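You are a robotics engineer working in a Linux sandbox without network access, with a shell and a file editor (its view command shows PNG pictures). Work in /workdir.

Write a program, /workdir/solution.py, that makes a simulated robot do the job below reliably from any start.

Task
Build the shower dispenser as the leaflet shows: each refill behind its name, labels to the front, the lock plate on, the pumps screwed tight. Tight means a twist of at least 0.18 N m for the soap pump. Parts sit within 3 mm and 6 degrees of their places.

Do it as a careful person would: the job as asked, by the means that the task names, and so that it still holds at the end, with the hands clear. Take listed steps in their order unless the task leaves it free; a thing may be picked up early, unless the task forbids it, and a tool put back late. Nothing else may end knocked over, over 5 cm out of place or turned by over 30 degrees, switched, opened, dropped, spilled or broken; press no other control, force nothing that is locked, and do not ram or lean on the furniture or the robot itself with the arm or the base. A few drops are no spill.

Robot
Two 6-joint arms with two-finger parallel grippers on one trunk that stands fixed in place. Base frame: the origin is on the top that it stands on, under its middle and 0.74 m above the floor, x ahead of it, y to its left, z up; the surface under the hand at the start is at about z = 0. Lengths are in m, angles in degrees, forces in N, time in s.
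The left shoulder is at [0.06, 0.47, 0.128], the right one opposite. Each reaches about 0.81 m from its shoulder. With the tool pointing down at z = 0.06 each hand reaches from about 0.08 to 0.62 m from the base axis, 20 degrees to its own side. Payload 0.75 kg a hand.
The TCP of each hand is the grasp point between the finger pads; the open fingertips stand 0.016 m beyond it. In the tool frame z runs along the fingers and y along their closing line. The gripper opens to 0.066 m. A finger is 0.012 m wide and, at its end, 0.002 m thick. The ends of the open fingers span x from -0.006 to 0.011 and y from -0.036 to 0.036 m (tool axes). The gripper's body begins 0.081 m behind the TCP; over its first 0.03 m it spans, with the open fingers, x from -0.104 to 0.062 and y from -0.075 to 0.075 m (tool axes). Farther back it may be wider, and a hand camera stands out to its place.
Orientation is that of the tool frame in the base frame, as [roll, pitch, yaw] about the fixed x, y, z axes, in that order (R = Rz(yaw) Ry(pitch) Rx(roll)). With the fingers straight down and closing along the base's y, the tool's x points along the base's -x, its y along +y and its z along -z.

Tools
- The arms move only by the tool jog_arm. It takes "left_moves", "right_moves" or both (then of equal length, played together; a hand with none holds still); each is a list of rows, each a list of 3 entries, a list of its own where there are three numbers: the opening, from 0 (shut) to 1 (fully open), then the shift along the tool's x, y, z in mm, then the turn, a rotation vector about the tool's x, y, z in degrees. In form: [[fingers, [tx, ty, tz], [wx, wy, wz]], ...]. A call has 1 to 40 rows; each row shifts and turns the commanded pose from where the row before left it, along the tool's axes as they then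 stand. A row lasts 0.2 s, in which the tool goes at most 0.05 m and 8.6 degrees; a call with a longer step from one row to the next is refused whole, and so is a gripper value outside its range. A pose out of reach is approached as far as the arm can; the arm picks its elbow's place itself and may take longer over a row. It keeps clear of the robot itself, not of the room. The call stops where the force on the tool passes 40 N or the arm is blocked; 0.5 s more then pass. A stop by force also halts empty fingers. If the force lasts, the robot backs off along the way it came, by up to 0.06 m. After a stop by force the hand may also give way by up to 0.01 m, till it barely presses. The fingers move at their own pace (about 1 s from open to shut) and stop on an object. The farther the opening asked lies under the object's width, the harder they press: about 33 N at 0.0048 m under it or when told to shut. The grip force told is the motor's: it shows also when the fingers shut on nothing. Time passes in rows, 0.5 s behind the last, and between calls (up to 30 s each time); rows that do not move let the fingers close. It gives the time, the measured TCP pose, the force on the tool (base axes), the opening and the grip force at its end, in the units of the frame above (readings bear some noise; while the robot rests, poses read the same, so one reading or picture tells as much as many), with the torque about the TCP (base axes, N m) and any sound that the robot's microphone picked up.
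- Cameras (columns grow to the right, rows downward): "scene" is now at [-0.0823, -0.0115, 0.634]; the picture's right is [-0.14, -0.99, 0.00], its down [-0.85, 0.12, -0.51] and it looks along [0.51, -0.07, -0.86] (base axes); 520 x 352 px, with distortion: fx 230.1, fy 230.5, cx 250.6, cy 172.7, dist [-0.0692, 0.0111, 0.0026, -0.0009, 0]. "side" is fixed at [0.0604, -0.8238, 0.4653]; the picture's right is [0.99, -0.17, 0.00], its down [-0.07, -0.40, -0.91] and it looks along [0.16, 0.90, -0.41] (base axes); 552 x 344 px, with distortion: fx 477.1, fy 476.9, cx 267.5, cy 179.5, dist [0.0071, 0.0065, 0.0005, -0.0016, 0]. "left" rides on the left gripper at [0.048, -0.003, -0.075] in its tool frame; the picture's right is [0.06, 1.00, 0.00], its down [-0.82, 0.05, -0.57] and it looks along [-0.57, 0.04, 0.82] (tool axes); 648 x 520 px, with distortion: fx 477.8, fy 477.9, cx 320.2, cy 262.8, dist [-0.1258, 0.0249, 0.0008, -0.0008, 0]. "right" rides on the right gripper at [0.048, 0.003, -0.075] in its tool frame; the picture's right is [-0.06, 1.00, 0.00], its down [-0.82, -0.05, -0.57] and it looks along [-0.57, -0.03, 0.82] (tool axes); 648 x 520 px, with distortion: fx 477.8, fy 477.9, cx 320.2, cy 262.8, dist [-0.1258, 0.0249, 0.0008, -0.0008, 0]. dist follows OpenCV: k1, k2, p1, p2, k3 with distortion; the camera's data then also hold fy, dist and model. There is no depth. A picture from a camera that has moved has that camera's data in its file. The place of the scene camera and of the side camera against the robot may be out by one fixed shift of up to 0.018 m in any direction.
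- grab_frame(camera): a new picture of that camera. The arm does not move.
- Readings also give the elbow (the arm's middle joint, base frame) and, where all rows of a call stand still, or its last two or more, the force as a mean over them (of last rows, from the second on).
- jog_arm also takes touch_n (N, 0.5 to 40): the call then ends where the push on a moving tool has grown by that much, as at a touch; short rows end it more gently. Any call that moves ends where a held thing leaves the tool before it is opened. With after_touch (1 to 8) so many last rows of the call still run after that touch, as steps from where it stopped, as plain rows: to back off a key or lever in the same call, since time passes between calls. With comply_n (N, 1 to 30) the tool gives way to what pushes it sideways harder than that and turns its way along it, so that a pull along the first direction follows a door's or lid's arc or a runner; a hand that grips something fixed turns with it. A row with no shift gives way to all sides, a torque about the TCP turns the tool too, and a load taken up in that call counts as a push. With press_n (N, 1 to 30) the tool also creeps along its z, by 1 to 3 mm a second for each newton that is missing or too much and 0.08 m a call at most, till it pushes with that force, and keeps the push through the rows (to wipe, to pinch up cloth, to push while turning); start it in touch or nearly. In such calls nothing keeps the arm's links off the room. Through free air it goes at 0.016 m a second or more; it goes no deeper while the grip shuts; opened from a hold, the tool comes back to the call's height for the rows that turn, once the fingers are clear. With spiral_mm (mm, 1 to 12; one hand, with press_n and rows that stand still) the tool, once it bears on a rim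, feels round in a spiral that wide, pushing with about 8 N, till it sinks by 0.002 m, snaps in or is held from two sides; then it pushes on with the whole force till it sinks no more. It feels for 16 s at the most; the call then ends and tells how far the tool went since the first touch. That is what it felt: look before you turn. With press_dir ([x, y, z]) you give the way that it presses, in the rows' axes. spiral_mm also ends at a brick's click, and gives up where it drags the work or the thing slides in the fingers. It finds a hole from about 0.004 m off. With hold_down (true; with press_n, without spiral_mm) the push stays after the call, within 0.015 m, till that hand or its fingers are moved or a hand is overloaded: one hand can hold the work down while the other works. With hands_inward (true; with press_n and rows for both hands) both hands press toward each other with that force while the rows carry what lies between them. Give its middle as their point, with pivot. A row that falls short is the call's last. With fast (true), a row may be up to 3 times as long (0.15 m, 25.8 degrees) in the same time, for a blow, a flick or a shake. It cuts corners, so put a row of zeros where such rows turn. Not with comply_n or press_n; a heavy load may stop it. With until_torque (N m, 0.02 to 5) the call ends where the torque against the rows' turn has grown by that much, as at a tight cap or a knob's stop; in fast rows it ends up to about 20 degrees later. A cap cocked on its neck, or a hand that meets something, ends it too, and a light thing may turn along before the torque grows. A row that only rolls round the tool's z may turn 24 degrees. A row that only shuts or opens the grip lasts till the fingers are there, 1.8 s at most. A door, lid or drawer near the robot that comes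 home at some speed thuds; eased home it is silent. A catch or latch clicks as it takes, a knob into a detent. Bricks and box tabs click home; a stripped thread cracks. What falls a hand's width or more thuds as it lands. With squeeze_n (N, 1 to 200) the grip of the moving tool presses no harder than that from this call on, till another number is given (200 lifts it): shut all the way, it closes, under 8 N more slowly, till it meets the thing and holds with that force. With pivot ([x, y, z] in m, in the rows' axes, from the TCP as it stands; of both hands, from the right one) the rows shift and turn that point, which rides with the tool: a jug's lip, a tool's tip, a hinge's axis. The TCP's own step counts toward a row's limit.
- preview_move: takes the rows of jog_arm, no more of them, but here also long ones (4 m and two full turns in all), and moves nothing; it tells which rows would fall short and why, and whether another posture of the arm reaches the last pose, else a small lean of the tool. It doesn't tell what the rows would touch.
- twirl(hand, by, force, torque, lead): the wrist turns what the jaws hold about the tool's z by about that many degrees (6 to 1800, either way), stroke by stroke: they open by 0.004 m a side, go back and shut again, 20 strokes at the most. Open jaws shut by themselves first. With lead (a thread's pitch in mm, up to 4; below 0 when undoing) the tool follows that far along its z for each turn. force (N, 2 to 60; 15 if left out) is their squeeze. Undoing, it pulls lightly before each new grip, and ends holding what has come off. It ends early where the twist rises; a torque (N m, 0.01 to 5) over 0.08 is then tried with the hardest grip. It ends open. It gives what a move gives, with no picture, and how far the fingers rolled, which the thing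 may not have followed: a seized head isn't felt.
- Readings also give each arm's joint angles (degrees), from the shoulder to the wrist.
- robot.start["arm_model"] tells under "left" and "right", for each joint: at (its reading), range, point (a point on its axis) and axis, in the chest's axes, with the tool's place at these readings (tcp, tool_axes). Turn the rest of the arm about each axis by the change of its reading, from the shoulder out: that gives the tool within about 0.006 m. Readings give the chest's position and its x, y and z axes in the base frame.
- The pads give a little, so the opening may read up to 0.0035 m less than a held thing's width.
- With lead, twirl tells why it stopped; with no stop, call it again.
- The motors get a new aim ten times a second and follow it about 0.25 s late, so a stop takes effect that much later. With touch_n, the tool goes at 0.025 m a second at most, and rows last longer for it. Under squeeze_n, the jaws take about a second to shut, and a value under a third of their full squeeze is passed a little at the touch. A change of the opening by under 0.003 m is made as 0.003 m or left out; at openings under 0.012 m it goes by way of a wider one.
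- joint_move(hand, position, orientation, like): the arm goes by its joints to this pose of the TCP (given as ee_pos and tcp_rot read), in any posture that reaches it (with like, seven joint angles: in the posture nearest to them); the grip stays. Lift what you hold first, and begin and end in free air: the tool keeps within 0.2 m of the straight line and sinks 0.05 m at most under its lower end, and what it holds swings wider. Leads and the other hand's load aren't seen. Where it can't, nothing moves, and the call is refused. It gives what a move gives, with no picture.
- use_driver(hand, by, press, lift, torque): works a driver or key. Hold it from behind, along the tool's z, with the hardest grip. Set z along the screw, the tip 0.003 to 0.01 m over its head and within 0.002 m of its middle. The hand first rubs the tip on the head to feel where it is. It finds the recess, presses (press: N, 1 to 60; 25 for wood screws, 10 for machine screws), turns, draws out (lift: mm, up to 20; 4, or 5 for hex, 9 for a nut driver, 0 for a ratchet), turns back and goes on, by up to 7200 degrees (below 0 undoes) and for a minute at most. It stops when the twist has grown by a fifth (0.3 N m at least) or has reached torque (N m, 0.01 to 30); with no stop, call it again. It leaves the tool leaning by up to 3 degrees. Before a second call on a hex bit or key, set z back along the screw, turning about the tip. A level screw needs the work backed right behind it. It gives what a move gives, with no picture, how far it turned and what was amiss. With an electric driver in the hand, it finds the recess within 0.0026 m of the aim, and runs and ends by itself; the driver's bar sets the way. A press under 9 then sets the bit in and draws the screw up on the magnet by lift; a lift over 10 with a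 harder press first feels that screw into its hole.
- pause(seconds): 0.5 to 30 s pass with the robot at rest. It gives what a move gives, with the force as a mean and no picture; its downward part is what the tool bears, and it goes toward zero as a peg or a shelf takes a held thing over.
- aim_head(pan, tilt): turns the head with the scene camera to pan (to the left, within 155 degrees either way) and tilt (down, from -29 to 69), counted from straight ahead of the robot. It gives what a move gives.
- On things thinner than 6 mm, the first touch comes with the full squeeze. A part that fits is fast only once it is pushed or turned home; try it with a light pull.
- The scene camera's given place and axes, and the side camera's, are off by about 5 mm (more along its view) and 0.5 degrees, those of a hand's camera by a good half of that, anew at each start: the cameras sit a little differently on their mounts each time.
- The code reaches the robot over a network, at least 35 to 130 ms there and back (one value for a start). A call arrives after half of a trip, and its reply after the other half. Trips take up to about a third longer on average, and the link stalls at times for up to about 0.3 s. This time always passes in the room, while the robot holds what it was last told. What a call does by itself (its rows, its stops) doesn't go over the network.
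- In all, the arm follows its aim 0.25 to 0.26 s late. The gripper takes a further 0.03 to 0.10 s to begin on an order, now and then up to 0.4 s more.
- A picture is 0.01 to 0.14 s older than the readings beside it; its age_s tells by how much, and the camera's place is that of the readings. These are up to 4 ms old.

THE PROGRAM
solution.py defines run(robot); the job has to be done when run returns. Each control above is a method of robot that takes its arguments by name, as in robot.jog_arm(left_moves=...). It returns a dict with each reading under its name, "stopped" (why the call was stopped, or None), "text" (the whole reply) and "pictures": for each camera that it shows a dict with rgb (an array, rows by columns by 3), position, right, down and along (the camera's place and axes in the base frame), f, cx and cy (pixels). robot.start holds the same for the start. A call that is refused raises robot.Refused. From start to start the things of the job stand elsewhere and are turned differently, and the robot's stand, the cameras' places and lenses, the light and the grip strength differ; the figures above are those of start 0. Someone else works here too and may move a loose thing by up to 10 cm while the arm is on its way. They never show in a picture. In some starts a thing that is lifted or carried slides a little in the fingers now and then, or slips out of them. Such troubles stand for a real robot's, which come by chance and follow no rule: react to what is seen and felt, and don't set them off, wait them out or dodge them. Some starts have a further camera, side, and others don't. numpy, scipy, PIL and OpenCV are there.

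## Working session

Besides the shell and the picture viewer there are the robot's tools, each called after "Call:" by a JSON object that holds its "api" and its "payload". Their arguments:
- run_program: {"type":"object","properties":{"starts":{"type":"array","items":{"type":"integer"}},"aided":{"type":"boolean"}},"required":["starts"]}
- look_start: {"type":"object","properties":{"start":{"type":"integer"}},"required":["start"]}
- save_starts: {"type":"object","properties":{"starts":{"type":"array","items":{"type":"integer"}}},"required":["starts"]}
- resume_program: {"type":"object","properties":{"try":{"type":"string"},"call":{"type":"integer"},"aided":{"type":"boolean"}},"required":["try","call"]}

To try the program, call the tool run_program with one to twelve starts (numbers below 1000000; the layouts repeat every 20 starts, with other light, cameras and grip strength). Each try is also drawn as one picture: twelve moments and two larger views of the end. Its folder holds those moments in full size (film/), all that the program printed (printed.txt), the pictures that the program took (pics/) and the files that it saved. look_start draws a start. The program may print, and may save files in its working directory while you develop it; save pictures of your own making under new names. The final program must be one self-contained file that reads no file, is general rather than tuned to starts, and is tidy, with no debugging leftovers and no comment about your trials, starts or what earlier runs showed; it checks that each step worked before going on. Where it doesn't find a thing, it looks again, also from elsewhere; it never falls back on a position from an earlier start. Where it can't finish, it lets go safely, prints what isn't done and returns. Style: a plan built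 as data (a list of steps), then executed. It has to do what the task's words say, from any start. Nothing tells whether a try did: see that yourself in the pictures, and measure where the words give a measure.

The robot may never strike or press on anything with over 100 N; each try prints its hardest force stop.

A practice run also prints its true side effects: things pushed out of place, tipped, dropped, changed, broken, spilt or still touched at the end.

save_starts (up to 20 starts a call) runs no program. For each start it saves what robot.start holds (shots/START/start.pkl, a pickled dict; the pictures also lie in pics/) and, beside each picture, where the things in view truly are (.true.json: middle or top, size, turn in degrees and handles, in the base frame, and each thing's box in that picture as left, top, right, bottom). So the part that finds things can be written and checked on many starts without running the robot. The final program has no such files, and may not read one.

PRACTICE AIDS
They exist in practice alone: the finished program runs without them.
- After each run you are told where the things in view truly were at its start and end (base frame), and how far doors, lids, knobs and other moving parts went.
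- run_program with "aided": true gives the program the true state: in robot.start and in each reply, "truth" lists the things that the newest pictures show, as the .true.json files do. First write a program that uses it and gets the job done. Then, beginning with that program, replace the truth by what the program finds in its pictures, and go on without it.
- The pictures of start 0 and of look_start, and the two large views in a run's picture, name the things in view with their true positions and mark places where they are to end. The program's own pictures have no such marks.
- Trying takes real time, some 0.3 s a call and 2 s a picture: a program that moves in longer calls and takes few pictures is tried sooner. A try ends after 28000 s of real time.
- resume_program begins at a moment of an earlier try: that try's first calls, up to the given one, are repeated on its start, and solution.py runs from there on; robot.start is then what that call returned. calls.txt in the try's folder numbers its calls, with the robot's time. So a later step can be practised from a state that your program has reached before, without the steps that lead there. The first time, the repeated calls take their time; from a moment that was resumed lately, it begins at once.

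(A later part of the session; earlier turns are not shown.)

```bash
cd /workdir && ls -la . src dev && wc -l src/*.py dev/*.py && cat src/a_base.py src/b_shapes.py
```

```text
.:
total 88
drwxr-xr-x  9 agent agent  4096 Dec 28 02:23 .
drwxr-xr-x 22 root  root   4096 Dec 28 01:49 ..
drwxr-xr-x  2 agent agent  4096 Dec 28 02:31 dev
drwxr-xr-x  2 agent agent  4096 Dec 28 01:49 pics
drwxr-xr-x 13 agent agent  4096 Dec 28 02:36 runs
drwxr-xr-x 22 agent agent  4096 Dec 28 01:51 shots
-rw-r--r--  1 agent agent 49848 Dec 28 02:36 solution.py
drwxr-xr-x  2 agent agent  4096 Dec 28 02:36 src
drwxr-xr-x  3 agent agent  4096 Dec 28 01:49 start0
drwxr-xr-x  2 agent agent  4096 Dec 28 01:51 tmp

dev:
total 276956
drwxr-xr-x 2 agent agent      4096 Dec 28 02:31 .
drwxr-xr-x 9 agent agent      4096 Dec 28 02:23 ..
-rw-r--r-- 1 agent agent       714 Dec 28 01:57 an1.py
-rw-r--r-- 1 agent agent    197512 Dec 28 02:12 ba.pkl
-rw-r--r-- 1 agent agent      4010 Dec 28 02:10 ba.py
-rw-r--r-- 1 agent agent      1770 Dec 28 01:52 base0.py
-rw-r--r-- 1 agent agent      2528 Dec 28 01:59 base1.py
-rw-r--r-- 1 agent agent       397 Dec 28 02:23 build.py
-rw-r--r-- 1 agent agent      3339 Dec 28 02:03 data.py
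-rw-r--r-- 1 agent agent      1674 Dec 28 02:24 dbg.py
-rw-r--r-- 1 agent agent      1567 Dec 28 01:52 e1.py
-rw-r--r-- 1 agent agent      1388 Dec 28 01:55 e2.py
-rw-r--r-- 1 agent agent      1807 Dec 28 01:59 e3.py
-rw-r--r-- 1 agent agent      1581 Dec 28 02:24 e4.py
-rw-r--r-- 1 agent agent      1166 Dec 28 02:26 e5.py
-rw-r--r-- 1 agent agent       538 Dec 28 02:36 e6.py
-rw-r--r-- 1 agent agent      1822 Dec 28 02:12 err.py
-rw-r--r-- 1 agent agent       441 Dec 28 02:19 f1.py
-rw-r--r-- 1 agent agent 283224230 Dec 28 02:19 f2.pkl
-rw-r--r-- 1 agent agent      2059 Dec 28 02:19 f2.py
-rw-r--r-- 1 agent agent      2834 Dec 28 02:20 f3.py
-rw-r--r-- 1 agent agent      1527 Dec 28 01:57 kin.py
-rw-r--r-- 1 agent agent      1657 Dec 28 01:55 kin0.py
-rw-r--r-- 1 agent agent     39151 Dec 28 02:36 lib.py
-rw-r--r-- 1 agent agent       669 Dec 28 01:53 mont.py
-rw-r--r-- 1 agent agent       636 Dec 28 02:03 t1.py
-rw-r--r-- 1 agent agent      3233 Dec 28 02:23 t2.py
-rw-r--r-- 1 agent agent      1141 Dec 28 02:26 t3.py
-rw-r--r-- 1 agent agent      2538 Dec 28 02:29 t4.py
-rw-r--r-- 1 agent agent     10583 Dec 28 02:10 vis0.py
-rw-r--r-- 1 agent agent      8479 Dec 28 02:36 x0.py

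src:
total 60
drwxr-xr-x 2 agent agent  4096 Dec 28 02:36 .
drwxr-xr-x 9 agent agent  4096 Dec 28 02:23 ..
-rw-r--r-- 1 agent agent  3879 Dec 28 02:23 a_base.py
-rw-r--r-- 1 agent agent 11320 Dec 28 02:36 b_shapes.py
-rw-r--r-- 1 agent agent  8423 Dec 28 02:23 c_vision.py
-rw-r--r-- 1 agent agent  4741 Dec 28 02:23 d_world.py
-rw-r--r-- 1 agent agent  5720 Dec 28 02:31 f_plan.py
-rw-r--r-- 1 agent agent  5070 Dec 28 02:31 g_arm.py
   137 src/a_base.py
   227 src/b_shapes.py
   152 src/c_vision.py
   122 src/d_world.py
   121 src/f_plan.py
   107 src/g_arm.py
    16 dev/an1.py
    62 dev/ba.py
    34 dev/base0.py
    53 dev/base1.py
     6 dev/build.py
    57 dev/data.py
    28 dev/dbg.py
    39 dev/e1.py
    32 dev/e2.py
    33 dev/e3.py
    27 dev/e4.py
    20 dev/e5.py
    10 dev/e6.py
    33 dev/err.py
     8 dev/f1.py
    36 dev/f2.py
    45 dev/f3.py
    27 dev/kin.py
    37 dev/kin0.py
   864 dev/lib.py
    12 dev/mont.py
    11 dev/t1.py
    47 dev/t2.py
    20 dev/t3.py
    31 dev/t4.py
   161 dev/vis0.py
   114 dev/x0.py
  2729 total
import itertools

import cv2
import numpy as np

# ---------------------------------------------------------------- geometry

X, Y, Z = np.eye(3)
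MM = 0.001
DEG = np.pi / 180


def unit(v):
    v = np.asarray(v, float)
    return v / np.maximum(np.linalg.norm(v, axis=-1, keepdims=True), 1e-12)


def dot(a, b):
    return np.einsum("...i,...i", a, b)


def wrap(angle):
    return (angle + np.pi) % (2 * np.pi) - np.pi


def rot(vector):
    """Rotation matrix of a rotation vector."""
    return cv2.Rodrigues(np.array(vector, float))[0]


def rotvec(R):
    skew = np.array([R[2, 1] - R[1, 2], R[0, 2] - R[2, 0], R[1, 0] - R[0, 1]]) / 2
    if np.trace(R) > 0:
        return unit(skew) * np.arctan2(np.linalg.norm(skew), (np.trace(R) - 1) / 2)
    return cv2.Rodrigues(np.ascontiguousarray(R))[0].ravel()


def pose(p=(0, 0, 0), R=np.eye(3)):
    T = np.eye(4)
    T[:3, :3], T[:3, 3] = R, p
    return T


def turned(vector):
    return pose(R=rot(vector))


def inv(T):
    return pose(-T[:3, 3] @ T[:3, :3], T[:3, :3].T)


def apply(T, points):
    return np.asarray(points) @ T[:3, :3].T + T[:3, 3]


def exp(d):
    """Pose of a shift and a rotation vector."""
    return pose(d[:3], rot(d[3:]))


def log(T):
    return np.r_[T[:3, 3], rotvec(T[:3, :3])]


def adjoint(T):
    """Takes a small motion from the frame T to the frame that T is given in."""
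    A = np.zeros((6, 6))
    A[:3, :3] = A[3:, 3:] = T[:3, :3]
    A[:3, 3:] = np.cross(T[:3, 3], T[:3, :3].T).T
    return A


def raised(T, height):
    return pose(height * Z) @ T


def heading(R):
    """The part of a rotation that turns about z."""
    return np.arctan2(R[1, 0] - R[0, 1], R[0, 0] + R[1, 1])


def angle_between(a, b):
    return np.arccos(np.clip(dot(a, b), -1, 1))


def spread(x, y, z, rx, ry, rz):
    """Standard deviations of a pose, given in mm and degrees."""
    return np.array([x * MM, y * MM, z * MM, rx * DEG, ry * DEG, rz * DEG])


# ---------------------------------------------------------------- arm kinematics

DOWN = turned(np.pi * Y)
UPPER_ARM = np.array([0.0595, 0, 0.300])
FOREARM = 0.300
WRIST_TO_TCP = 0.1997
JOINT_RANGE = DEG * np.array([[-170, 170], [-100, 66], [25, 165], [-165, 165], [15, 121], [-169, 169]])
SHOULDER = {"left": np.array([0.06, 0.47, 0.128]), "right": np.array([0.06, -0.47, 0.128])}


def chain(side, q):
    """The tool's pose, the joints' axes and a point on each axis."""
    R, axes = np.eye(3), []
    turns = []
    for axis, angle in zip((Z, Y, Y, Z, Y, Z), q):
        axes.append(R @ axis)
        R = R @ rot(axis * angle)
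        turns.append(R)
    shoulder = SHOULDER[side]
    elbow = shoulder + turns[1] @ UPPER_ARM
    wrist = elbow + FOREARM * turns[2][:, 2]
    points = [shoulder, shoulder, elbow, wrist, wrist, wrist]
    return pose(wrist + WRIST_TO_TCP * R[:, 2], R), np.array(axes), np.array(points)


def forward(side, q):
    return chain(side, q)[0]


def inverse(side, T):
    """Joint angles, elbow up; the elbow comes out straight where T is out of reach."""
    wrist = T[:3, 3] - WRIST_TO_TCP * T[:3, 2] - SHOULDER[side]
    upper, crank = np.linalg.norm(UPPER_ARM), np.arctan2(UPPER_ARM[0], UPPER_ARM[2])
    bend = np.arccos(np.clip((wrist @ wrist - upper ** 2 - FOREARM ** 2) / (2 * upper * FOREARM), -1, 1))
    waist = np.arctan2(wrist[1], wrist[0])
    lift = (np.arctan2(np.hypot(*wrist[:2]), wrist[2]) - crank
            - np.arctan2(FOREARM * np.sin(bend), upper + FOREARM * np.cos(bend)))
    M = (rot(Z * waist) @ rot(Y * (lift + bend + crank))).T @ T[:3, :3]
    return np.array([waist, lift, bend + crank, np.arctan2(M[1, 2], M[0, 2]),
                     np.arccos(np.clip(M[2, 2], -1, 1)), np.arctan2(M[2, 1], -M[2, 0])])


def room_in_joints(q):
    """How far the joints are from their limits; below 0 beyond them."""
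    return min((q - JOINT_RANGE[:, 0]).min(), (JOINT_RANGE[:, 1] - q).min())


# ---------------------------------------------------------------- shapes of the things (mm)

OUTLINE, CREASE, MARK = range(3)
ANY = np.zeros(3)
DARK = -unit([1, 1, 1])
CREAM = unit([1, 0.45, -0.2])


class Shape:
    """Edge samples to match in pictures, and solids that hide things and are to be avoided.

    An edge sample has a place, a direction, the normals of its two faces, a rounding radius
    and a tint: the way in which the colour inside the edge differs from the one outside.
    """

    def __init__(self, tint):
        self.tint, self.table, self.boxes, self.cylinders = tint, np.zeros((0, 18)), [], []

    def edge(self, points, along, normal_a, normal_b, kind, radius=0, tint=None, weight=1):
        columns = (points * MM, along, normal_a, normal_b, self.tint if tint is None else tint,
                   (kind, radius * MM, weight))
        self.table = np.r_[self.table, np.hstack([np.broadcast_to(c, points.shape) for c in columns])]

    def line(self, a, b, normal_a, normal_b, kind, count, **more):
        a, b = np.array(a, float), np.array(b, float)
        shares = (np.arange(count)[:, None] + 0.5) / max(count, 1)
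        self.edge(a + shares * (b - a), unit(b - a), normal_a, normal_b, kind, **more)

    def ring(self, centre, size, up, kind, count, **more):
        angles = (np.arange(count) + 0.5) * 2 * np.pi / count
        out = np.c_[np.cos(angles), np.sin(angles), np.zeros(count)]
        self.edge(centre + size * out, np.cross(Z, out), up * Z, out, kind, **more)

    def patch(self, centre, u, v, normal, counts, **more):
        for (a, b), count, sign in ((s, n, k) for s, n in zip(((u, v), (v, u)), counts) for k in (-1, 1)):
            middle = centre + sign * b
            self.line(middle - 0.9 * a, middle + 0.9 * a, normal, sign * unit(b), MARK, count, **more)

    def rod(self, x, radius, bottom, top, count, trim=(1, 1), **more):
        self.cylinders.append(np.array([x, radius, bottom, top]) * MM)
        for a, b in ((X, Y), (Y, -X), (-X, -Y), (-Y, X)):
            self.line((x, 0, bottom + trim[0]), (x, 0, top - trim[1]), a, b, OUTLINE, count, radius=radius, **more)

    def box(self, low, high, counts=(0, 0, 0), kind=CREASE, radii=(0, 0, 0), trim=0, underside=True, **more):
        low, high, axes = np.array(low, float), np.array(high, float), np.eye(3)
        self.boxes.append((low * MM, high * MM, max(radii) * MM))
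        for i, sj, sk in itertools.product(range(3), (-1, 1), (-1, 1)):
            j, k = (i + 1) % 3, (i + 2) % 3
            normal_a, normal_b = sj * axes[j], sk * axes[k]
            if underside or normal_a[2] + normal_b[2] >= 0:
                middle = (low + high) / 2 + (normal_a + normal_b) * ((high - low) / 2 - radii[i])
                half = axes[i] * ((high - low)[i] / 2 - max(trim, radii[j], radii[k]))
                self.line(middle - half, middle + half, normal_a, normal_b, kind, counts[i], radius=radii[i], **more)

    def edges(self, eye):
        """Edge points as seen from eye, with their outward direction and whether they show."""
        centre, along, normal_a, normal_b, tint = np.hsplit(self.table[:, :15], 5)
        kind, radius, weight = self.table[:, 15:].T
        across = eye - centre - dot(eye - centre, along)[:, None] * along
        out = np.cross(along, unit(across))
        out *= np.where(dot(out, normal_a + normal_b) < 0, -1, 1)[:, None]
        sine = np.minimum(radius / np.maximum(np.linalg.norm(across, axis=1), 1e-6), 0.9)[:, None]
        out = out * np.sqrt(1 - sine ** 2) + unit(across) * sine
        points = centre + radius[:, None] * out
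        sight = unit(eye - points)
        face_a, face_b = dot(sight, normal_a), dot(sight, normal_b)
        outline, mark = face_a * face_b < 0, kind == MARK
        shows = np.select([kind == OUTLINE, mark], [outline, face_a > 0.15], np.maximum(face_a, face_b) > 0.03)
        off_surface = np.where(mark[:, None], normal_a, np.where(outline[:, None], out, normal_a + normal_b))
        plain = outline | mark
        return {"points": points, "along": along, "out": np.where(mark[:, None], normal_b, out),
                "probe": points + 1.2 * MM * off_surface, "tint": tint * plain[:, None],
                "weight": weight * np.where(plain, 1, 0.5), "shows": shows & (abs(dot(sight, along)) < 0.98)}

    def hides(self, points, eye):
        """Which points have a solid between them and the eye."""
        ray = eye - points + 1e-9
        hidden = np.zeros(len(points), bool)
        for low, high, radius in self.boxes:
            inset = 0.3 * radius * (X + Y)
            a, b = (low + inset - points) / ray, (high - inset - points) / ray
            hidden |= np.maximum(np.minimum(a, b).max(1), 0) < np.minimum(np.maximum(a, b).min(1), 1)
        for x, radius, bottom, top in self.cylinders:
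            start, flat = points[:, :2] - (x, 0), ray[:, :2]
            square = dot(flat, flat)
            middle = -dot(start, flat) / square
            half = np.sqrt(np.maximum(middle ** 2 - (dot(start, start) - radius ** 2) / square, 0))
            a, b = (bottom - points[:, 2]) / ray[:, 2], (top - points[:, 2]) / ray[:, 2]
            hidden |= (np.maximum(np.maximum(middle - half, np.minimum(a, b)), 0)
                       < np.minimum(np.minimum(middle + half, np.maximum(a, b)), 1))
        return hidden

    def near(self, points, margin):
        """Which points lie within a margin of the box round all solids."""
        corners = [corner for box in self.boxes for corner in box[:2]]
        corners += [c for x, r, bottom, top in self.cylinders for c in ((x - r, -r, bottom), (x + r, r, top))]
        return ((points > np.min(corners, 0) - margin) & (points < np.max(corners, 0) + margin)).all(-1)

    def distance(self, points):
        """Signed distance of points from the solids."""
        gaps = [(abs(points - (low + high) / 2) - (high - low) / 2 + radius, radius)
                for low, high, radius in self.boxes]
        gaps += [(np.c_[np.hypot(points[:, 0] - x, points[:, 1]) - radius,
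                        abs(points[:, 2] - (bottom + top) / 2) - (top - bottom) / 2], 0)
                 for x, radius, bottom, top in self.cylinders]
        return np.min([np.linalg.norm(np.maximum(gap, 0), axis=1) + np.minimum(gap.max(1), 0) - radius
                       for gap, radius in gaps], axis=0)


PITCH = 80
POST = 128
POCKET_FLOOR = 14
POST_SHOULDER = 113.6
NECK_TOP = 119
REFILLS = {
    "shampoo": {"pocket": -PITCH, "tint": unit([1, -0.1, -0.8]), "sign": unit([1, 0.3, -0.2])},
    "conditioner": {"pocket": 0, "tint": CREAM, "sign": unit([1, 1, 1])},
    "body wash": {"pocket": PITCH, "tint": unit([-0.6, 0.45, -0.7]), "sign": unit([-0.3, 1, 0.2])},
}


def holder_shape():
    shape = Shape(DARK)
    shape.box((-144.7, -42, 3), (144.7, 42, 39.75), (50, 16, 6), trim=3)
    shape.boxes[0][1][2] = 38.2 * MM
    for refill in REFILLS.values():
        shape.patch((refill["pocket"], 0, 38.2), 24.65 * X, 24.65 * Y, Z, (8, 8))
        shape.patch((refill["pocket"], -42, 20.75), 35 * X, 12.8 * Z, -Y, (8, 3), tint=refill["sign"])
    for x in (-POST, POST):
        shape.rod(x, 6.95, 39.75, POST_SHOULDER, 12, trim=(10, 2), tint=ANY)
        shape.rod(x, 4, POST_SHOULDER, 137, 5, trim=(2, 1), tint=ANY)
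        shape.ring((x, 0, POST_SHOULDER), 6.95, 1, CREASE, 12, tint=ANY, weight=0.5)
    return shape


def bottle_shape(name):
    shape = Shape(REFILLS[name]["tint"])
    shape.box((-23.9, -23.9, -0.5), (23.9, 23.9, 99.6), (10, 10, 22), OUTLINE, (4, 4, 6.7))
    shape.rod(0, 10.4, 99.6, NECK_TOP, 5, trim=(3, 2), tint=ANY, weight=0.5)
    shape.ring((0, 0, NECK_TOP), 10.4, 1, OUTLINE, 24, tint=ANY, weight=0.5)
    shape.ring((0, 0, 118), 7.3, 1, MARK, 20, tint=DARK)
    return shape


def plate_shape():
    shape = Shape(ANY)
    shape.box((-139.8, -20.7, 0), (139.8, 20.7, 6), (50, 8, 0), trim=2, underside=False)
    for x, size, count in ((0, 13, 24), (PITCH, 13, 24), (-PITCH, 13, 24), (POST, 5, 12), (-POST, 5, 12)):
        shape.ring((x, 0, 6), size, 1, MARK, count)
    return shape


def pump_shape():
    shape = Shape(DARK)
    for radius, bottom, top, count in ((15.4, 75.3, 92.7, 32), (10.3, 105.3, 114.9, 24)):
        shape.rod(0, radius, bottom, top, 6)
        shape.ring((0, 0, bottom), radius, -1, OUTLINE, count)
        shape.ring((0, 0, top), radius, 1, OUTLINE, count)
    shape.box((-4.3, -28.7, 108.9), (4.3, -9, 115.2), (3, 7, 2), OUTLINE, (1, 1, 1))
    shape.rod(0, 3, 0, 75.3, 14, trim=(2, 12), tint=-DARK)
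    shape.ring((0, 0, 0), 3, -1, OUTLINE, 8, tint=-DARK)
    return shape


def stand_shape():
    shape = Shape(CREAM)
    shape.box((-21.75, -84.8, 7), (21.75, 84.8, 74), (8, 30, 12), trim=3, underside=False)
    shape.box((-45, -90, 0), (45, 90, 7), (14, 30, 0), OUTLINE, trim=8, underside=False)
    return shape


def finger_shape(opening):
    """The outline of both fingers, in the tool's frame."""
    shape = Shape(DARK)
    for sign in (-1, 1):
        for a, b, out, count in (((8, -0.05, 15.85), (0.5, -0.13, 15.7), -Y, 8),
                                 ((8.8, 2.67, 13.8), (13.52, 13.21, -10), X, 16),
                                 ((-3.54, 0.43, 10), (-18.14, 4.53, -30), -Y, 16)):
            a, b, out = (v * (1, sign, 1) for v in (a + opening / MM / 2 * Y, b + opening / MM / 2 * Y, out))
            shape.line(a, b, unit(X - Z), out, MARK, count)
    return shape


FINGER_HULLS = MM * np.array([
    [(9, 0, 16), (8.4, 2, 16), (-1, 0, 16), (20, 27, -42), (-24, 6, -46), (-24, 45, -46)],
    [(19, 4, -33), (19, 60, -33), (-10, 4, -30), (-24, 6, -46), (-24, 60, -46), (10, 60, -50)]])


def plain_shape(boxes=(), rods=()):
    shape = Shape(ANY)
    for low, high in boxes:
        shape.box(low, high)
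    for x, radius, bottom, top in rods:
        shape.rod(x, radius, bottom, top, 0)
    return shape


def balls_in_box(low, high, radius):
    """Balls (x, y, z, radius; m) that fill a box given in mm."""
    ticks = [np.linspace(a + radius, b - radius, int(np.ceil((b - a - 2 * radius) / (1.5 * radius))) + 1)
             if b - a > 2 * radius else [(a + b) / 2] for a, b in zip(low, high)]
    return MM * np.array([(*point, radius) for point in itertools.product(*ticks)])


def finger_balls(opening):
    balls = []
    for z in (15, 10, 5, 0, -6, -13, -21, -30, -40, -52, -66):
        share = min((16 - z) / 58, 1)
        inner, outer = 6 * share, 2 + 27 * share
        radius = max((outer - inner) / 2, 1.5)
        balls.append(balls_in_box((-1 - 26 * share, inner, z), (9 + 11 * share, outer, z), radius))
    balls = np.vstack(balls) + (0, opening / 2, 0, 0)
    return np.r_[balls, balls * (1, -1, 1, 1)]


HAND_BALLS = np.vstack([balls_in_box((-26, -77, -112), (18, 77, -76), 18),
                        balls_in_box((15, -14, -98), (62, 14, -70), 14),
                        balls_in_box((-36, -28, -225), (26, 28, -105), 29),
                        balls_in_box((-108, -24, -142), (-30, 24, -97), 20)])
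CARRIED_BALLS = {
    "bottle": np.r_[balls_in_box((-24.5, -24.5, 0), (24.5, 24.5, 100), 10), [[0, 0, 0.11, 0.011]]],
    "plate": balls_in_box((-141, -22, -1), (141, 22, 7), 5),
    "pump": np.r_[balls_in_box((-3, -3, 0), (3, 3, 78), 3), balls_in_box((-15, -15, 75), (15, 15, 116), 10),
                  balls_in_box((-4, -30, 108), (4, -9, 116), 4)],
}
```

```bash
cd /workdir && cat src/c_vision.py src/d_world.py
```

```text
# ---------------------------------------------------------------- matching shapes in pictures

FLATNESS = np.diag(spread(0.2, 0.2, 0.2, 0.15, 0.15, 0.15) ** 2)


def picture_pose(picture):
    axes = np.array([picture["right"], picture["down"], picture["along"]], float).T
    u, _, vt = np.linalg.svd(axes)
    return pose(picture["position"], u @ vt)


class View:
    """One picture, with its lens and the frame of its camera."""

    def __init__(self, picture, camera):
        rgb = np.asarray(picture["rgb"], np.float32)
        self.camera = camera
        self.colour = cv2.GaussianBlur(rgb, (0, 0), 1.2)
        self.light = cv2.GaussianBlur((rgb / 255) ** 2.2, (0, 0), 0.7)
        self.focal = np.array([picture["f"], picture.get("fy", picture["f"])])
        self.centre = np.array([picture["cx"], picture["cy"]])
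        self.lens = np.array(picture.get("dist", np.zeros(5)), float)
        self.free = np.zeros(rgb.shape[:2], np.uint8)
        self.free[4:-4, 4:-4] = 1

    def pixels(self, points):
        """Where points given in the camera's frame show."""
        x, y = (points[..., i] / np.maximum(points[..., 2], 1e-3) for i in (0, 1))
        k1, k2, p1, p2 = self.lens[:4]
        r2 = np.minimum(x * x + y * y, 2.2)
        gain = 1 + k1 * r2 + k2 * r2 * r2
        return np.stack([x * gain + 2 * p1 * x * y + p2 * (r2 + 2 * x * x),
                         y * gain + 2 * p2 * x * y + p1 * (r2 + 2 * y * y)], -1) * self.focal + self.centre

    @staticmethod
    def read(image, pixels):
        """The image's values at a table of pixels."""
        return cv2.remap(image, pixels.astype(np.float32), None, cv2.INTER_LINEAR, borderMode=cv2.BORDER_REPLICATE)

    def cover(self, points, margin):
        """Leaves out of the picture the hull of these points (in the camera's frame)."""
        hull = cv2.convexHull(np.clip(self.pixels(points), -5000, 5000).round().astype(np.int32))
        cv2.fillConvexPoly(self.free, hull, 0)
        cv2.polylines(self.free, [hull], True, 0, 2 * margin)

    def cover_fingers(self, opening):
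        for hull, sign in itertools.product(FINGER_HULLS, (-1, 1)):
            corners = (hull + opening / 2 * Y) * (1, sign, 1)
            points = np.linspace(corners[:, None], corners[None], 6).reshape(-1, 3)
            self.cover(apply(inv(self.camera.local), points), 6)

    def visible(self, shape, T, others=()):
        """The edge points that show when shape has the pose T in the camera's frame."""
        eye = inv(T)[:3, 3]
        edges = shape.edges(eye)
        seen = apply(T, edges["points"])
        edges["pixels"] = self.pixels(seen)
        keep = edges["shows"] & (seen[:, 2] > 0.02) & (self.read(self.free, edges["pixels"][None])[0] > 0)
        keep[keep] = ~shape.hides(edges["probe"][keep], eye)
        for other, to_other in others:
            keep[keep] = ~other.hides(apply(to_other @ T, edges["probe"][keep]), to_other[:3, 3])
        edges = {key: value[keep] for key, value in edges.items()}

        def slope(direction):
            return (self.pixels(apply(T, edges["points"] + 1e-5 * direction)) - edges["pixels"]) / 1e-5

        edges["tangent"] = unit(slope(edges["along"]))
        normal = edges["tangent"][:, ::-1] * (-1, 1)
        edges["normal"] = normal * np.where(dot(normal, slope(edges["out"])) < 0, -1, 1)[:, None]
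        shift = np.stack([dot(slope(axis), edges["normal"]) for axis in (X, Y, Z)], 1)
        edges["jacobian"] = np.c_[shift, np.cross(edges["points"], shift)]
        return edges

    @staticmethod
    def contrast(inside, outside, tint):
        """How strongly the colour steps, in the expected way where there is one."""
        step = inside - outside
        size = np.where(tint.any(-1), np.maximum(dot(step, tint), 0), 0.8 * np.sqrt(dot(step, step)))
        return size / np.sqrt(((inside + outside).mean(-1) / 2 + 20) / 100)

    def match(self, edges, reach, width):
        """For each edge point: the offset to the picture's edge along its normal, and that edge's strength."""
        steps = np.arange(-reach - 1, reach + 1.01, 0.5)
        line = edges["pixels"][:, None] + steps[:, None] * edges["normal"][:, None]
        light = sum(self.read(self.light, line + k * edges["tangent"][:, None]) for k in (-2, 0, 2)) / 3
        colour = 255 * light ** (1 / 2.2)
        size = self.contrast(colour[:, :-4], colour[:, 4:], edges["tint"][:, None])
        steps, rows = steps[2:-2], np.arange(len(line))
        peak = (size > np.roll(size, 1, 1)) & (size >= np.roll(size, -1, 1)) & (size > 4)
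        peak[:, [0, -1]] = False
        strength = peak * size ** 2 / (size ** 2 + 100) * np.sqrt(size / (size.max(1, keepdims=True) + 1e-6))
        best = (strength / (1 + (steps / width) ** 2)).argmax(1)

        def summit(curve, i):
            a, b, c = (curve[rows, np.clip(i + k, 0, len(steps) - 1)] for k in (-1, 0, 1))
            return steps[i] + np.clip(0.25 * (a - c) / np.minimum(a - 2 * b + c, -1e-9), -0.3, 0.3), b >= np.maximum(a, c)

        steepness = np.linalg.norm(light[:, :-4] - light[:, 4:], axis=2)
        near = abs(np.arange(len(steps)) - best[:, None]) <= 2
        exact, is_summit = summit(steepness, (steepness * near).argmax(1))
        return np.where(is_summit, exact, summit(size, best)[0]), strength[rows, best]

    def search(self, edges, T, doubt):
        """A few motions within the doubt (a covariance) that bring the edges onto the picture's."""
        rng = np.random.default_rng(0)
        some = rng.permutation(len(edges["points"]))[:120]
        points, normal, tint, weight = (edges[key][some] for key in ("points", "normal", "tint", "weight"))
        root = np.linalg.cholesky(doubt)
        sway = np.percentile(np.linalg.norm(edges["jacobian"] @ root, axis=1), 80)
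        best = np.zeros((1, 6))
        for scatter, gap in ((1.4, np.clip(sway / 3, 2, 9)), (0.4, np.clip(sway / 5, 2, 6)), (0.2, 3), (0.08, 2)):
            draws = np.r_[best, best[rng.integers(len(best), size=1500)] + scatter * rng.normal(size=(1500, 6))]
            motion = (draws @ root.T)[:, None]
            swing = np.cross(motion[..., 3:], points)
            pixels = self.pixels(apply(T, points + motion[..., :3] + swing + np.cross(motion[..., 3:], swing) / 2))
            size = self.contrast(*(self.read(self.colour, pixels + k * gap * normal) for k in (-1, 1)), tint)
            score = (size / (size + 20) * self.read(self.free, pixels)) @ weight / weight.sum()
            best = draws[np.argsort(0.002 * dot(draws, draws) - score)[:30]]
        chosen = []
        for motion in best @ root.T:
            if all(abs(edges["jacobian"] @ (motion - other)).mean() > 2 for other in chosen):
                chosen.append(motion)
        return chosen[:2]

    def refine(self, shape, T, doubt, others, motion):
        prior = np.linalg.inv(doubt)
        for reach, width in ((8, 4), (6, 2.5), (4, 1.5), (3, 1), (3, 1)):
            edges = self.visible(shape, T @ exp(motion), others)
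            if len(edges["points"]) < 12:
                return None
            offset, strength = self.match(edges, reach, width)
            weighted = edges["jacobian"].T * edges["weight"] * strength / (width ** 2 + offset ** 2)
            information = weighted @ edges["jacobian"]
            change = np.linalg.solve(information + prior, weighted @ offset - prior @ motion)
            motion = log(exp(motion) @ exp(change))
        found = np.minimum(2 * strength, 1) * np.exp(-(offset / 1.3) ** 2)
        return {"pose": T @ exp(motion), "slope": weighted @ offset - information @ change,
                "information": information, "count": len(found), "surprise": motion @ prior @ motion,
                "score": found @ edges["weight"] / edges["weight"].sum(), "support": found @ edges["weight"]}

    def fit(self, shape, T, doubt, others=()):
        """The best fit of shape near the pose T in the camera's frame; None if too little of it shows."""
        edges = self.visible(shape, T, others)
        if len(edges["points"]) < 20:
            return None
        starts = [np.zeros(6)]
        if np.percentile(dot(edges["jacobian"] @ doubt, edges["jacobian"]), 80) > 2.5 ** 2:
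            starts += self.search(edges, T, doubt)
        fits = [self.refine(shape, T, doubt, others, motion) for motion in starts]
        return max(filter(None, fits), key=lambda fit: fit["score"] - 0.002 * fit["surprise"], default=None)


# ---------------------------------------------------------------- what is known of the room

PLAY = spread(0.4, 0.4, 0.4, 0.1, 0.1, 0.06)


class Frame:
    """An uncertain pose relative to a parent frame (the table if there is none)."""

    def __init__(self, world, parent, local, sigma):
        self.world = world
        self.index = world.enrol(self)
        self.seat(parent, local, sigma)

    def seat(self, parent, local, sigma):
        """Gives the frame a new place, unrelated to what was known of it."""
        self.parent, self.local = parent, local
        self.world.covariance[self.index, :] = self.world.covariance[:, self.index] = 0
        self.loosen(sigma)

    def loosen(self, sigma):
        self.world.covariance[self.index, self.index] += np.diag(sigma ** 2)

    def pose(self):
        return self.parent.pose() @ self.local if self.parent else self.local

    def own_motion(self):
        return adjoint(self.pose())

    def jacobian(self):
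        """How the frame moves with each unknown of the world."""
        J = self.parent.jacobian() if self.parent else np.zeros((6, len(self.world.covariance)))
        J[:, self.index] = self.own_motion()
        return J

    def correct(self, change):
        self.local = self.local @ exp(change)

    def rides_on(self, frame):
        return self is frame or (self.parent is not None and self.parent.rides_on(frame))


class Joints(Frame):
    """The end of an arm; its unknowns are the offsets of the joints' readings."""

    def __init__(self, world, side):
        self.side, self.offsets, self.angles = side, np.zeros(6), np.zeros(6)
        foot = Frame(world, None, pose(SHOULDER[side]), spread(5, 5, 3, 0.4, 0.4, 0.1))
        super().__init__(world, foot, np.eye(4), DEG * np.array([0.7, 0.6, 0.6, 2.5, 2.5, 2.5]))

    def footing(self):
        return self.parent.pose() @ pose(-SHOULDER[self.side])

    def pose(self):
        return self.footing() @ forward(self.side, self.angles + self.offsets)

    def angles_for(self, T):
        """The readings at which the tool truly has the pose T."""
        return inverse(self.side, inv(self.footing()) @ T) - self.offsets

    def own_motion(self):
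        _, axes, points = chain(self.side, self.angles + self.offsets)
        return adjoint(self.footing()) @ np.c_[np.cross(points, axes), axes].T

    def correct(self, change):
        self.offsets = self.offsets + change


class Thing(Frame):
    def __init__(self, world, name, kind, shape):
        self.name, self.kind, self.shape = name, kind, shape
        self.located = False
        super().__init__(world, None, np.eye(4), np.full(6, 1e-6))


class World:
    """A Kalman filter over the errors of arms and cameras and the poses of the things."""

    def __init__(self):
        self.frames, self.covariance = [], np.zeros((0, 0))

    def enrol(self, frame):
        self.frames.append(frame)
        self.covariance = np.pad(self.covariance, (0, 6))
        return slice(len(self.covariance) - 6, len(self.covariance))

    def things(self):
        return [frame for frame in self.frames if isinstance(frame, Thing) and frame.located]

    @staticmethod
    def relation(frame, camera):
        """The frame's pose as the camera sees it, and how that changes with the unknowns."""
        T = frame.pose()
        return inv(camera.pose()) @ T, adjoint(inv(T)) @ (frame.jacobian() - camera.jacobian())

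    def doubt(self, frame, camera):
        J = self.relation(frame, camera)[1]
        return J @ self.covariance @ J.T + FLATNESS

    def screens(self, view, thing):
        """The other things, each with the way from the camera's frame to its own."""
        eye = view.camera.pose()
        return [(other.shape, inv(other.pose()) @ eye) for other in self.things() if other is not thing]

    def fit(self, view, thing, extra=np.zeros(6)):
        return view.fit(thing.shape, self.relation(thing, view.camera)[0],
                        self.doubt(thing, view.camera) + np.diag(extra ** 2), self.screens(view, thing))

    def learn(self, frame, camera, fit):
        """Takes a fit of the frame's shape into the filter."""
        H, done = fit["information"], np.zeros(len(self.covariance))
        for _ in range(3):
            T, J = self.relation(frame, camera)
            cross = self.covariance @ J.T
            gain = cross @ np.linalg.inv(np.eye(6) + H @ (J @ cross + FLATNESS))
            change = gain @ (fit["slope"] + H @ (log(inv(T) @ fit["pose"]) + J @ done)) - done
            for other in self.frames:
                other.correct(change[other.index])
            done += change
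        self.covariance -= gain @ H @ cross.T
        self.covariance = (self.covariance + self.covariance.T) / 2
```

```bash
cd /workdir && cat src/f_plan.py src/g_arm.py
```

```text
# ---------------------------------------------------------------- finding grasps and routes

PAD = np.array([0.002, 0, 0.008])
WIDTH = {"bottle": 0.0478, "plate": 0.0414, "pump": 0.0308}
WRIST_REACH = 0.596


def clearance(arm, poses, opening, carried=None, ignore=()):
    """For each pose of the tool, the least gap between the arm with what it carries and the room.

    carried is a thing and its pose in the tool's frame.
    """
    balls = [finger_balls(opening), HAND_BALLS]
    if carried:
        own = CARRIED_BALLS[carried[0].kind]
        balls.append(np.c_[apply(carried[1], own[:, :3]), own[:, 3]])
        ignore = (*ignore, carried[0])
    balls = np.vstack(balls)
    points = []
    for T in poses:
        shoulder, _, elbow, wrist = chain(arm.side, inverse(arm.side, T))[2][:4]
        points.append(np.r_[apply(T, balls[:, :3]), np.linspace(shoulder, elbow, 7)[3:], np.linspace(elbow, wrist, 8)])
    points = np.array(points)
    radii = np.broadcast_to(np.r_[balls[:, 3], np.full(12, 0.036)], points.shape[:2])
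    gaps = np.minimum(points[..., 2] - radii, 0.08)
    for thing in arm.world.things():
        if thing not in ignore and not thing.rides_on(arm.tool):
            local = apply(inv(thing.pose()), points)
            near = thing.shape.near(local, 0.08)
            if near.any():
                gaps[near] = np.minimum(gaps[near], thing.shape.distance(local[near]) - radii[near])
    return gaps.min(1)


def joint_room(arm, poses):
    return min(room_in_joints(arm.joints.angles_for(T)) for T in poses)


def sweep(side, start, goal, turns=0):
    """Poses from start to goal: the wrist swings round the shoulder, the tool turns about the vertical."""
    ends = []
    for T in (start, goal):
        x, y, z = T[:3, 3] - WRIST_TO_TCP * T[:3, 2] - SHOULDER[side]
        ends.append(np.array([np.arctan2(y, x), np.hypot(x, y), z]))
    yaw = heading(goal[:3, :3] @ start[:3, :3].T)
    lean = rotvec(rot(-Z * yaw) @ goal[:3, :3] @ start[:3, :3].T)
    yaw += 2 * np.pi * turns
    way = ends[1] - ends[0]
    length = np.linalg.norm(way * (max(ends[0][1], ends[1][1]) + 0.1, 1, 1))
    count = int(max(length / 0.025, np.hypot(yaw, 1.5 * np.linalg.norm(lean)) / (7 * DEG))) + 1
    poses = []
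    for share in np.arange(1, count + 1) / count:
        azimuth, out, height = ends[0] + share * way
        R = rot(Z * yaw * share) @ rot(lean * share) @ start[:3, :3]
        wrist = SHOULDER[side] + (out * np.cos(azimuth), out * np.sin(azimuth), height)
        poses.append(pose(wrist + WRIST_TO_TCP * R[:, 2], R))
    return poses


def overhead(side, T, height, swing=0):
    """The pose T brought up to a height, swung round the shoulder and drawn in where it is out of reach."""
    T = raised(T, max(height - T[2, 3], 0))
    wrist = T[:3, 3] - WRIST_TO_TCP * T[:3, 2] - SHOULDER[side]
    out = min(np.hypot(*wrist[:2]), np.sqrt(max(WRIST_REACH ** 2 - wrist[2] ** 2, 0.04)))
    shift = rot(Z * swing) @ unit(wrist * (1, 1, 0)) * out - wrist * (1, 1, 0)
    return pose(shift) @ T


def route(arm, start, goal, opening, carried=None, margins=(0.025, 0.012, 0.004)):
    """Legs of poses that lead from start to goal clear of everything; None if there are none."""
    ends = clearance(arm, [start, goal], opening, carried)
    first = arm.joints.angles_for(start)
    spare = min(room_in_joints(first), 0) - 2 * DEG
    routes = []
    for swing, rise in itertools.product((0, 0.15, -0.15), (None, 0, 0.04, 0.08, 0.12, 0.17)):
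        stops = [start, goal]
        if rise is not None:
            height = max(start[2, 3], goal[2, 3]) + rise
            stops[1:1] = [overhead(arm.side, start, height), overhead(arm.side, goal, height, swing)]
        elif swing:
            continue
        for turns in (0, 1, -1):
            legs = [sweep(arm.side, a, b, turns * (i == len(stops) // 2 - 1))
                    for i, (a, b) in enumerate(itertools.pairwise(stops))]
            poses = sum(legs, [])
            angles = np.array([first] + [arm.joints.angles_for(T) for T in poses])
            if min(map(room_in_joints, angles)) > spare and abs(np.diff(angles, axis=0)).max() < 30 * DEG:
                break
        else:
            continue
        gaps = clearance(arm, poses, opening, carried)
        eased = [np.linalg.norm([T[:3, 3] - end[:3, 3] for T in poses], axis=1) * 0.2 + gap - 0.002
                 for end, gap in zip((start, goal), ends)]
        margin = np.where(gaps < np.minimum(*eased), gaps, np.inf).min()
        if margin >= margins[0]:
            return legs
        routes.append((margin, legs))
    return next((legs for least in margins for margin, legs in routes if margin >= least), None)


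def grasp_at(point, azimuth, tilt):
    """The tool's pose that has the pads on a point, turned about z and tilted about the closing line."""
    return pose(point) @ turned(Z * azimuth * DEG) @ DOWN @ turned(Y * tilt * DEG) @ pose(-PAD)


def grasps(kind):
    """The tool's possible poses in a thing's frame, each with a cost."""
    if kind == "bottle":
        choices = itertools.product([0.078], range(0, 360, 90), range(-60, 61, 10))
    elif kind == "plate":
        choices = itertools.product([0.004], (0, 180), range(-40, 41, 10))
    else:
        choices = itertools.product([0.087], range(0, 360, 15), range(-60, 61, 10))
    spout = plain_shape([((-4.3, -28.7, 108.9), (4.3, -9, 115.2))])
    fingers = np.vstack([finger_balls(WIDTH[kind] + more) for more in (0, 0.01, 0.02)])
    for height, azimuth, tilt in choices:
        grasp = grasp_at(height * Z, azimuth, tilt)
        if kind != "pump" or (spout.distance(apply(grasp, fingers[:, :3])) - fingers[:, 3]).min() > 0.005:
            yield grasp, (tilt / 40) ** 2


# ---------------------------------------------------------------- moving an arm

FULL_OPENING = 0.066
SLACK = DEG * np.array([0.25, 0.5, 0.38, 0.17, 0.12, 0.27])
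LEAST_TURN = DEG * np.array([0.04, 0.08, 0.08, 0.15, 0.12, 0.2])


def tool_reading(reply, side):
    roll, pitch, yaw = DEG * np.array(reply[side + "_tcp_rot"])
    return pose(reply[side + "_ee_pos"], rot(Z * yaw) @ rot(Y * pitch) @ rot(X * roll))


class Arm:
    """Moves one arm to true poses, allowing for the sag and the friction of its joints."""

    def __init__(self, robot, world, side):
        self.robot, self.world, self.side = robot, world, side
        self.mount = inv(tool_reading(robot.start, side)) @ picture_pose(robot.start["pictures"][side])
        self.joints = Joints(world, side)
        self.tool = Frame(world, self.joints, np.eye(4), PLAY)
        self.camera = Frame(world, self.tool, self.mount, spread(3.5, 3.5, 3.5, 0.3, 0.3, 0.3))
        self.grip = 1.0
        self.note(robot.start)
        self.restart()

    def note(self, reply):
        self.reply = reply
        self.opening = reply[self.side + "_opening"]
        self.joints.angles = inverse(self.side, tool_reading(reply, self.side))
        self.tool.seat(self.joints, np.eye(4), PLAY)

    def restart(self):
        """After the robot has given up its aim, it stands where it is."""
        self.aim, self.sag, self.sense = self.joints.angles.copy(), np.zeros(6), np.zeros(6)

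    def pose(self):
        return self.tool.pose()

    def view(self):
        picture = self.robot.grab_frame(camera=self.side)["pictures"][self.side]
        self.joints.angles = inverse(self.side, picture_pose(picture) @ inv(self.mount))
        self.tool.seat(self.joints, np.eye(4), PLAY)
        return View(picture, self.camera)

    def jog(self, rows, **options):
        for first in range(0, len(rows), 40):
            self.note(self.robot.jog_arm(**{self.side + "_moves": rows[first:first + 40]}, **options))
            if self.reply["stopped"]:
                self.restart()
                return False
        return True

    def follow(self, waypoints, free=True, **options):
        """Goes through joint readings, a row each. In free air it learns the sag from where it ends."""
        start = last = self.joints.angles
        rows, moved = [], np.zeros(6, bool)
        for q in waypoints:
            moving = abs(q - last) > LEAST_TURN
            moved |= moving
            self.sense = np.where(moving, np.sign(q - last), self.sense)
            last = np.where(moving, q, last)
            aim = np.where(moving, q + self.sag + self.sense * SLACK, self.aim)
            step = log(inv(forward(self.side, self.aim)) @ forward(self.side, aim))
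            count = int(max(np.linalg.norm(step[:3]) / 0.042, np.linalg.norm(step[3:]) / (7.8 * DEG))) + 1
            for a, b in itertools.pairwise(np.linspace(self.aim, aim, count + 1)):
                step = log(inv(forward(self.side, a)) @ forward(self.side, b))
                rows.append([self.grip, (step[:3] / MM).tolist(), (step[3:] / DEG).tolist()])
            self.aim = aim
        if not self.jog(rows + [[self.grip, [0, 0, 0], [0, 0, 0]]], **options):
            return False
        if free:
            gain = 0.9 if abs(last - start).max() > 10 * DEG else 0.6
            self.sag += moved * gain * (self.aim - self.joints.angles - self.sense * SLACK - self.sag)
        return True

    def go(self, poses, **options):
        return self.follow([self.joints.angles_for(T) for T in poses], **options)

    def straight(self, goal, step=0.012, **options):
        start = self.joints.pose()
        way = log(inv(start) @ goal)
        count = int(max(np.linalg.norm(way[:3]) / step, np.linalg.norm(way[3:]) / (5 * DEG))) + 1
        return self.go([start @ exp(way * (i + 1) / count) for i in range(count)], **options)

    def miss(self, goal, point):
        """How far a point of the tool is from where it would be at the goal."""
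        return apply(goal, point) - apply(self.joints.pose(), point)

    def settle(self, goal, point=PAD, tolerance=1.2 * MM, tries=6):
        """Brings a point of the tool to its place; the wrist is left alone while it is nearly right."""
        for _ in range(tries):
            q = self.joints.angles_for(goal)
            calm = (abs(q - self.joints.angles) < 0.6 * DEG) & (np.arange(6) > 2)
            if calm[3:].all() and np.linalg.norm(self.miss(goal, point) * (1, 1, 0.5)) < tolerance:
                break
            q[calm] = self.joints.angles[calm]
            T, axes, points = chain(self.side, q + self.joints.offsets)
            lever = np.cross(axes, apply(T, point) - points)[:3].T
            error = apply(inv(self.joints.footing()) @ goal, point) - apply(T, point)
            q[:3] += np.linalg.solve(lever.T @ lever + 1e-4 * np.eye(3), lever.T @ error)
            self.follow([q])

    def set_grip(self, opening, **options):
        self.grip = float(np.clip(opening / FULL_OPENING, 0, 1))
        self.jog([[self.grip, [0, 0, 0], [0, 0, 0]]] * 2, **options)
```

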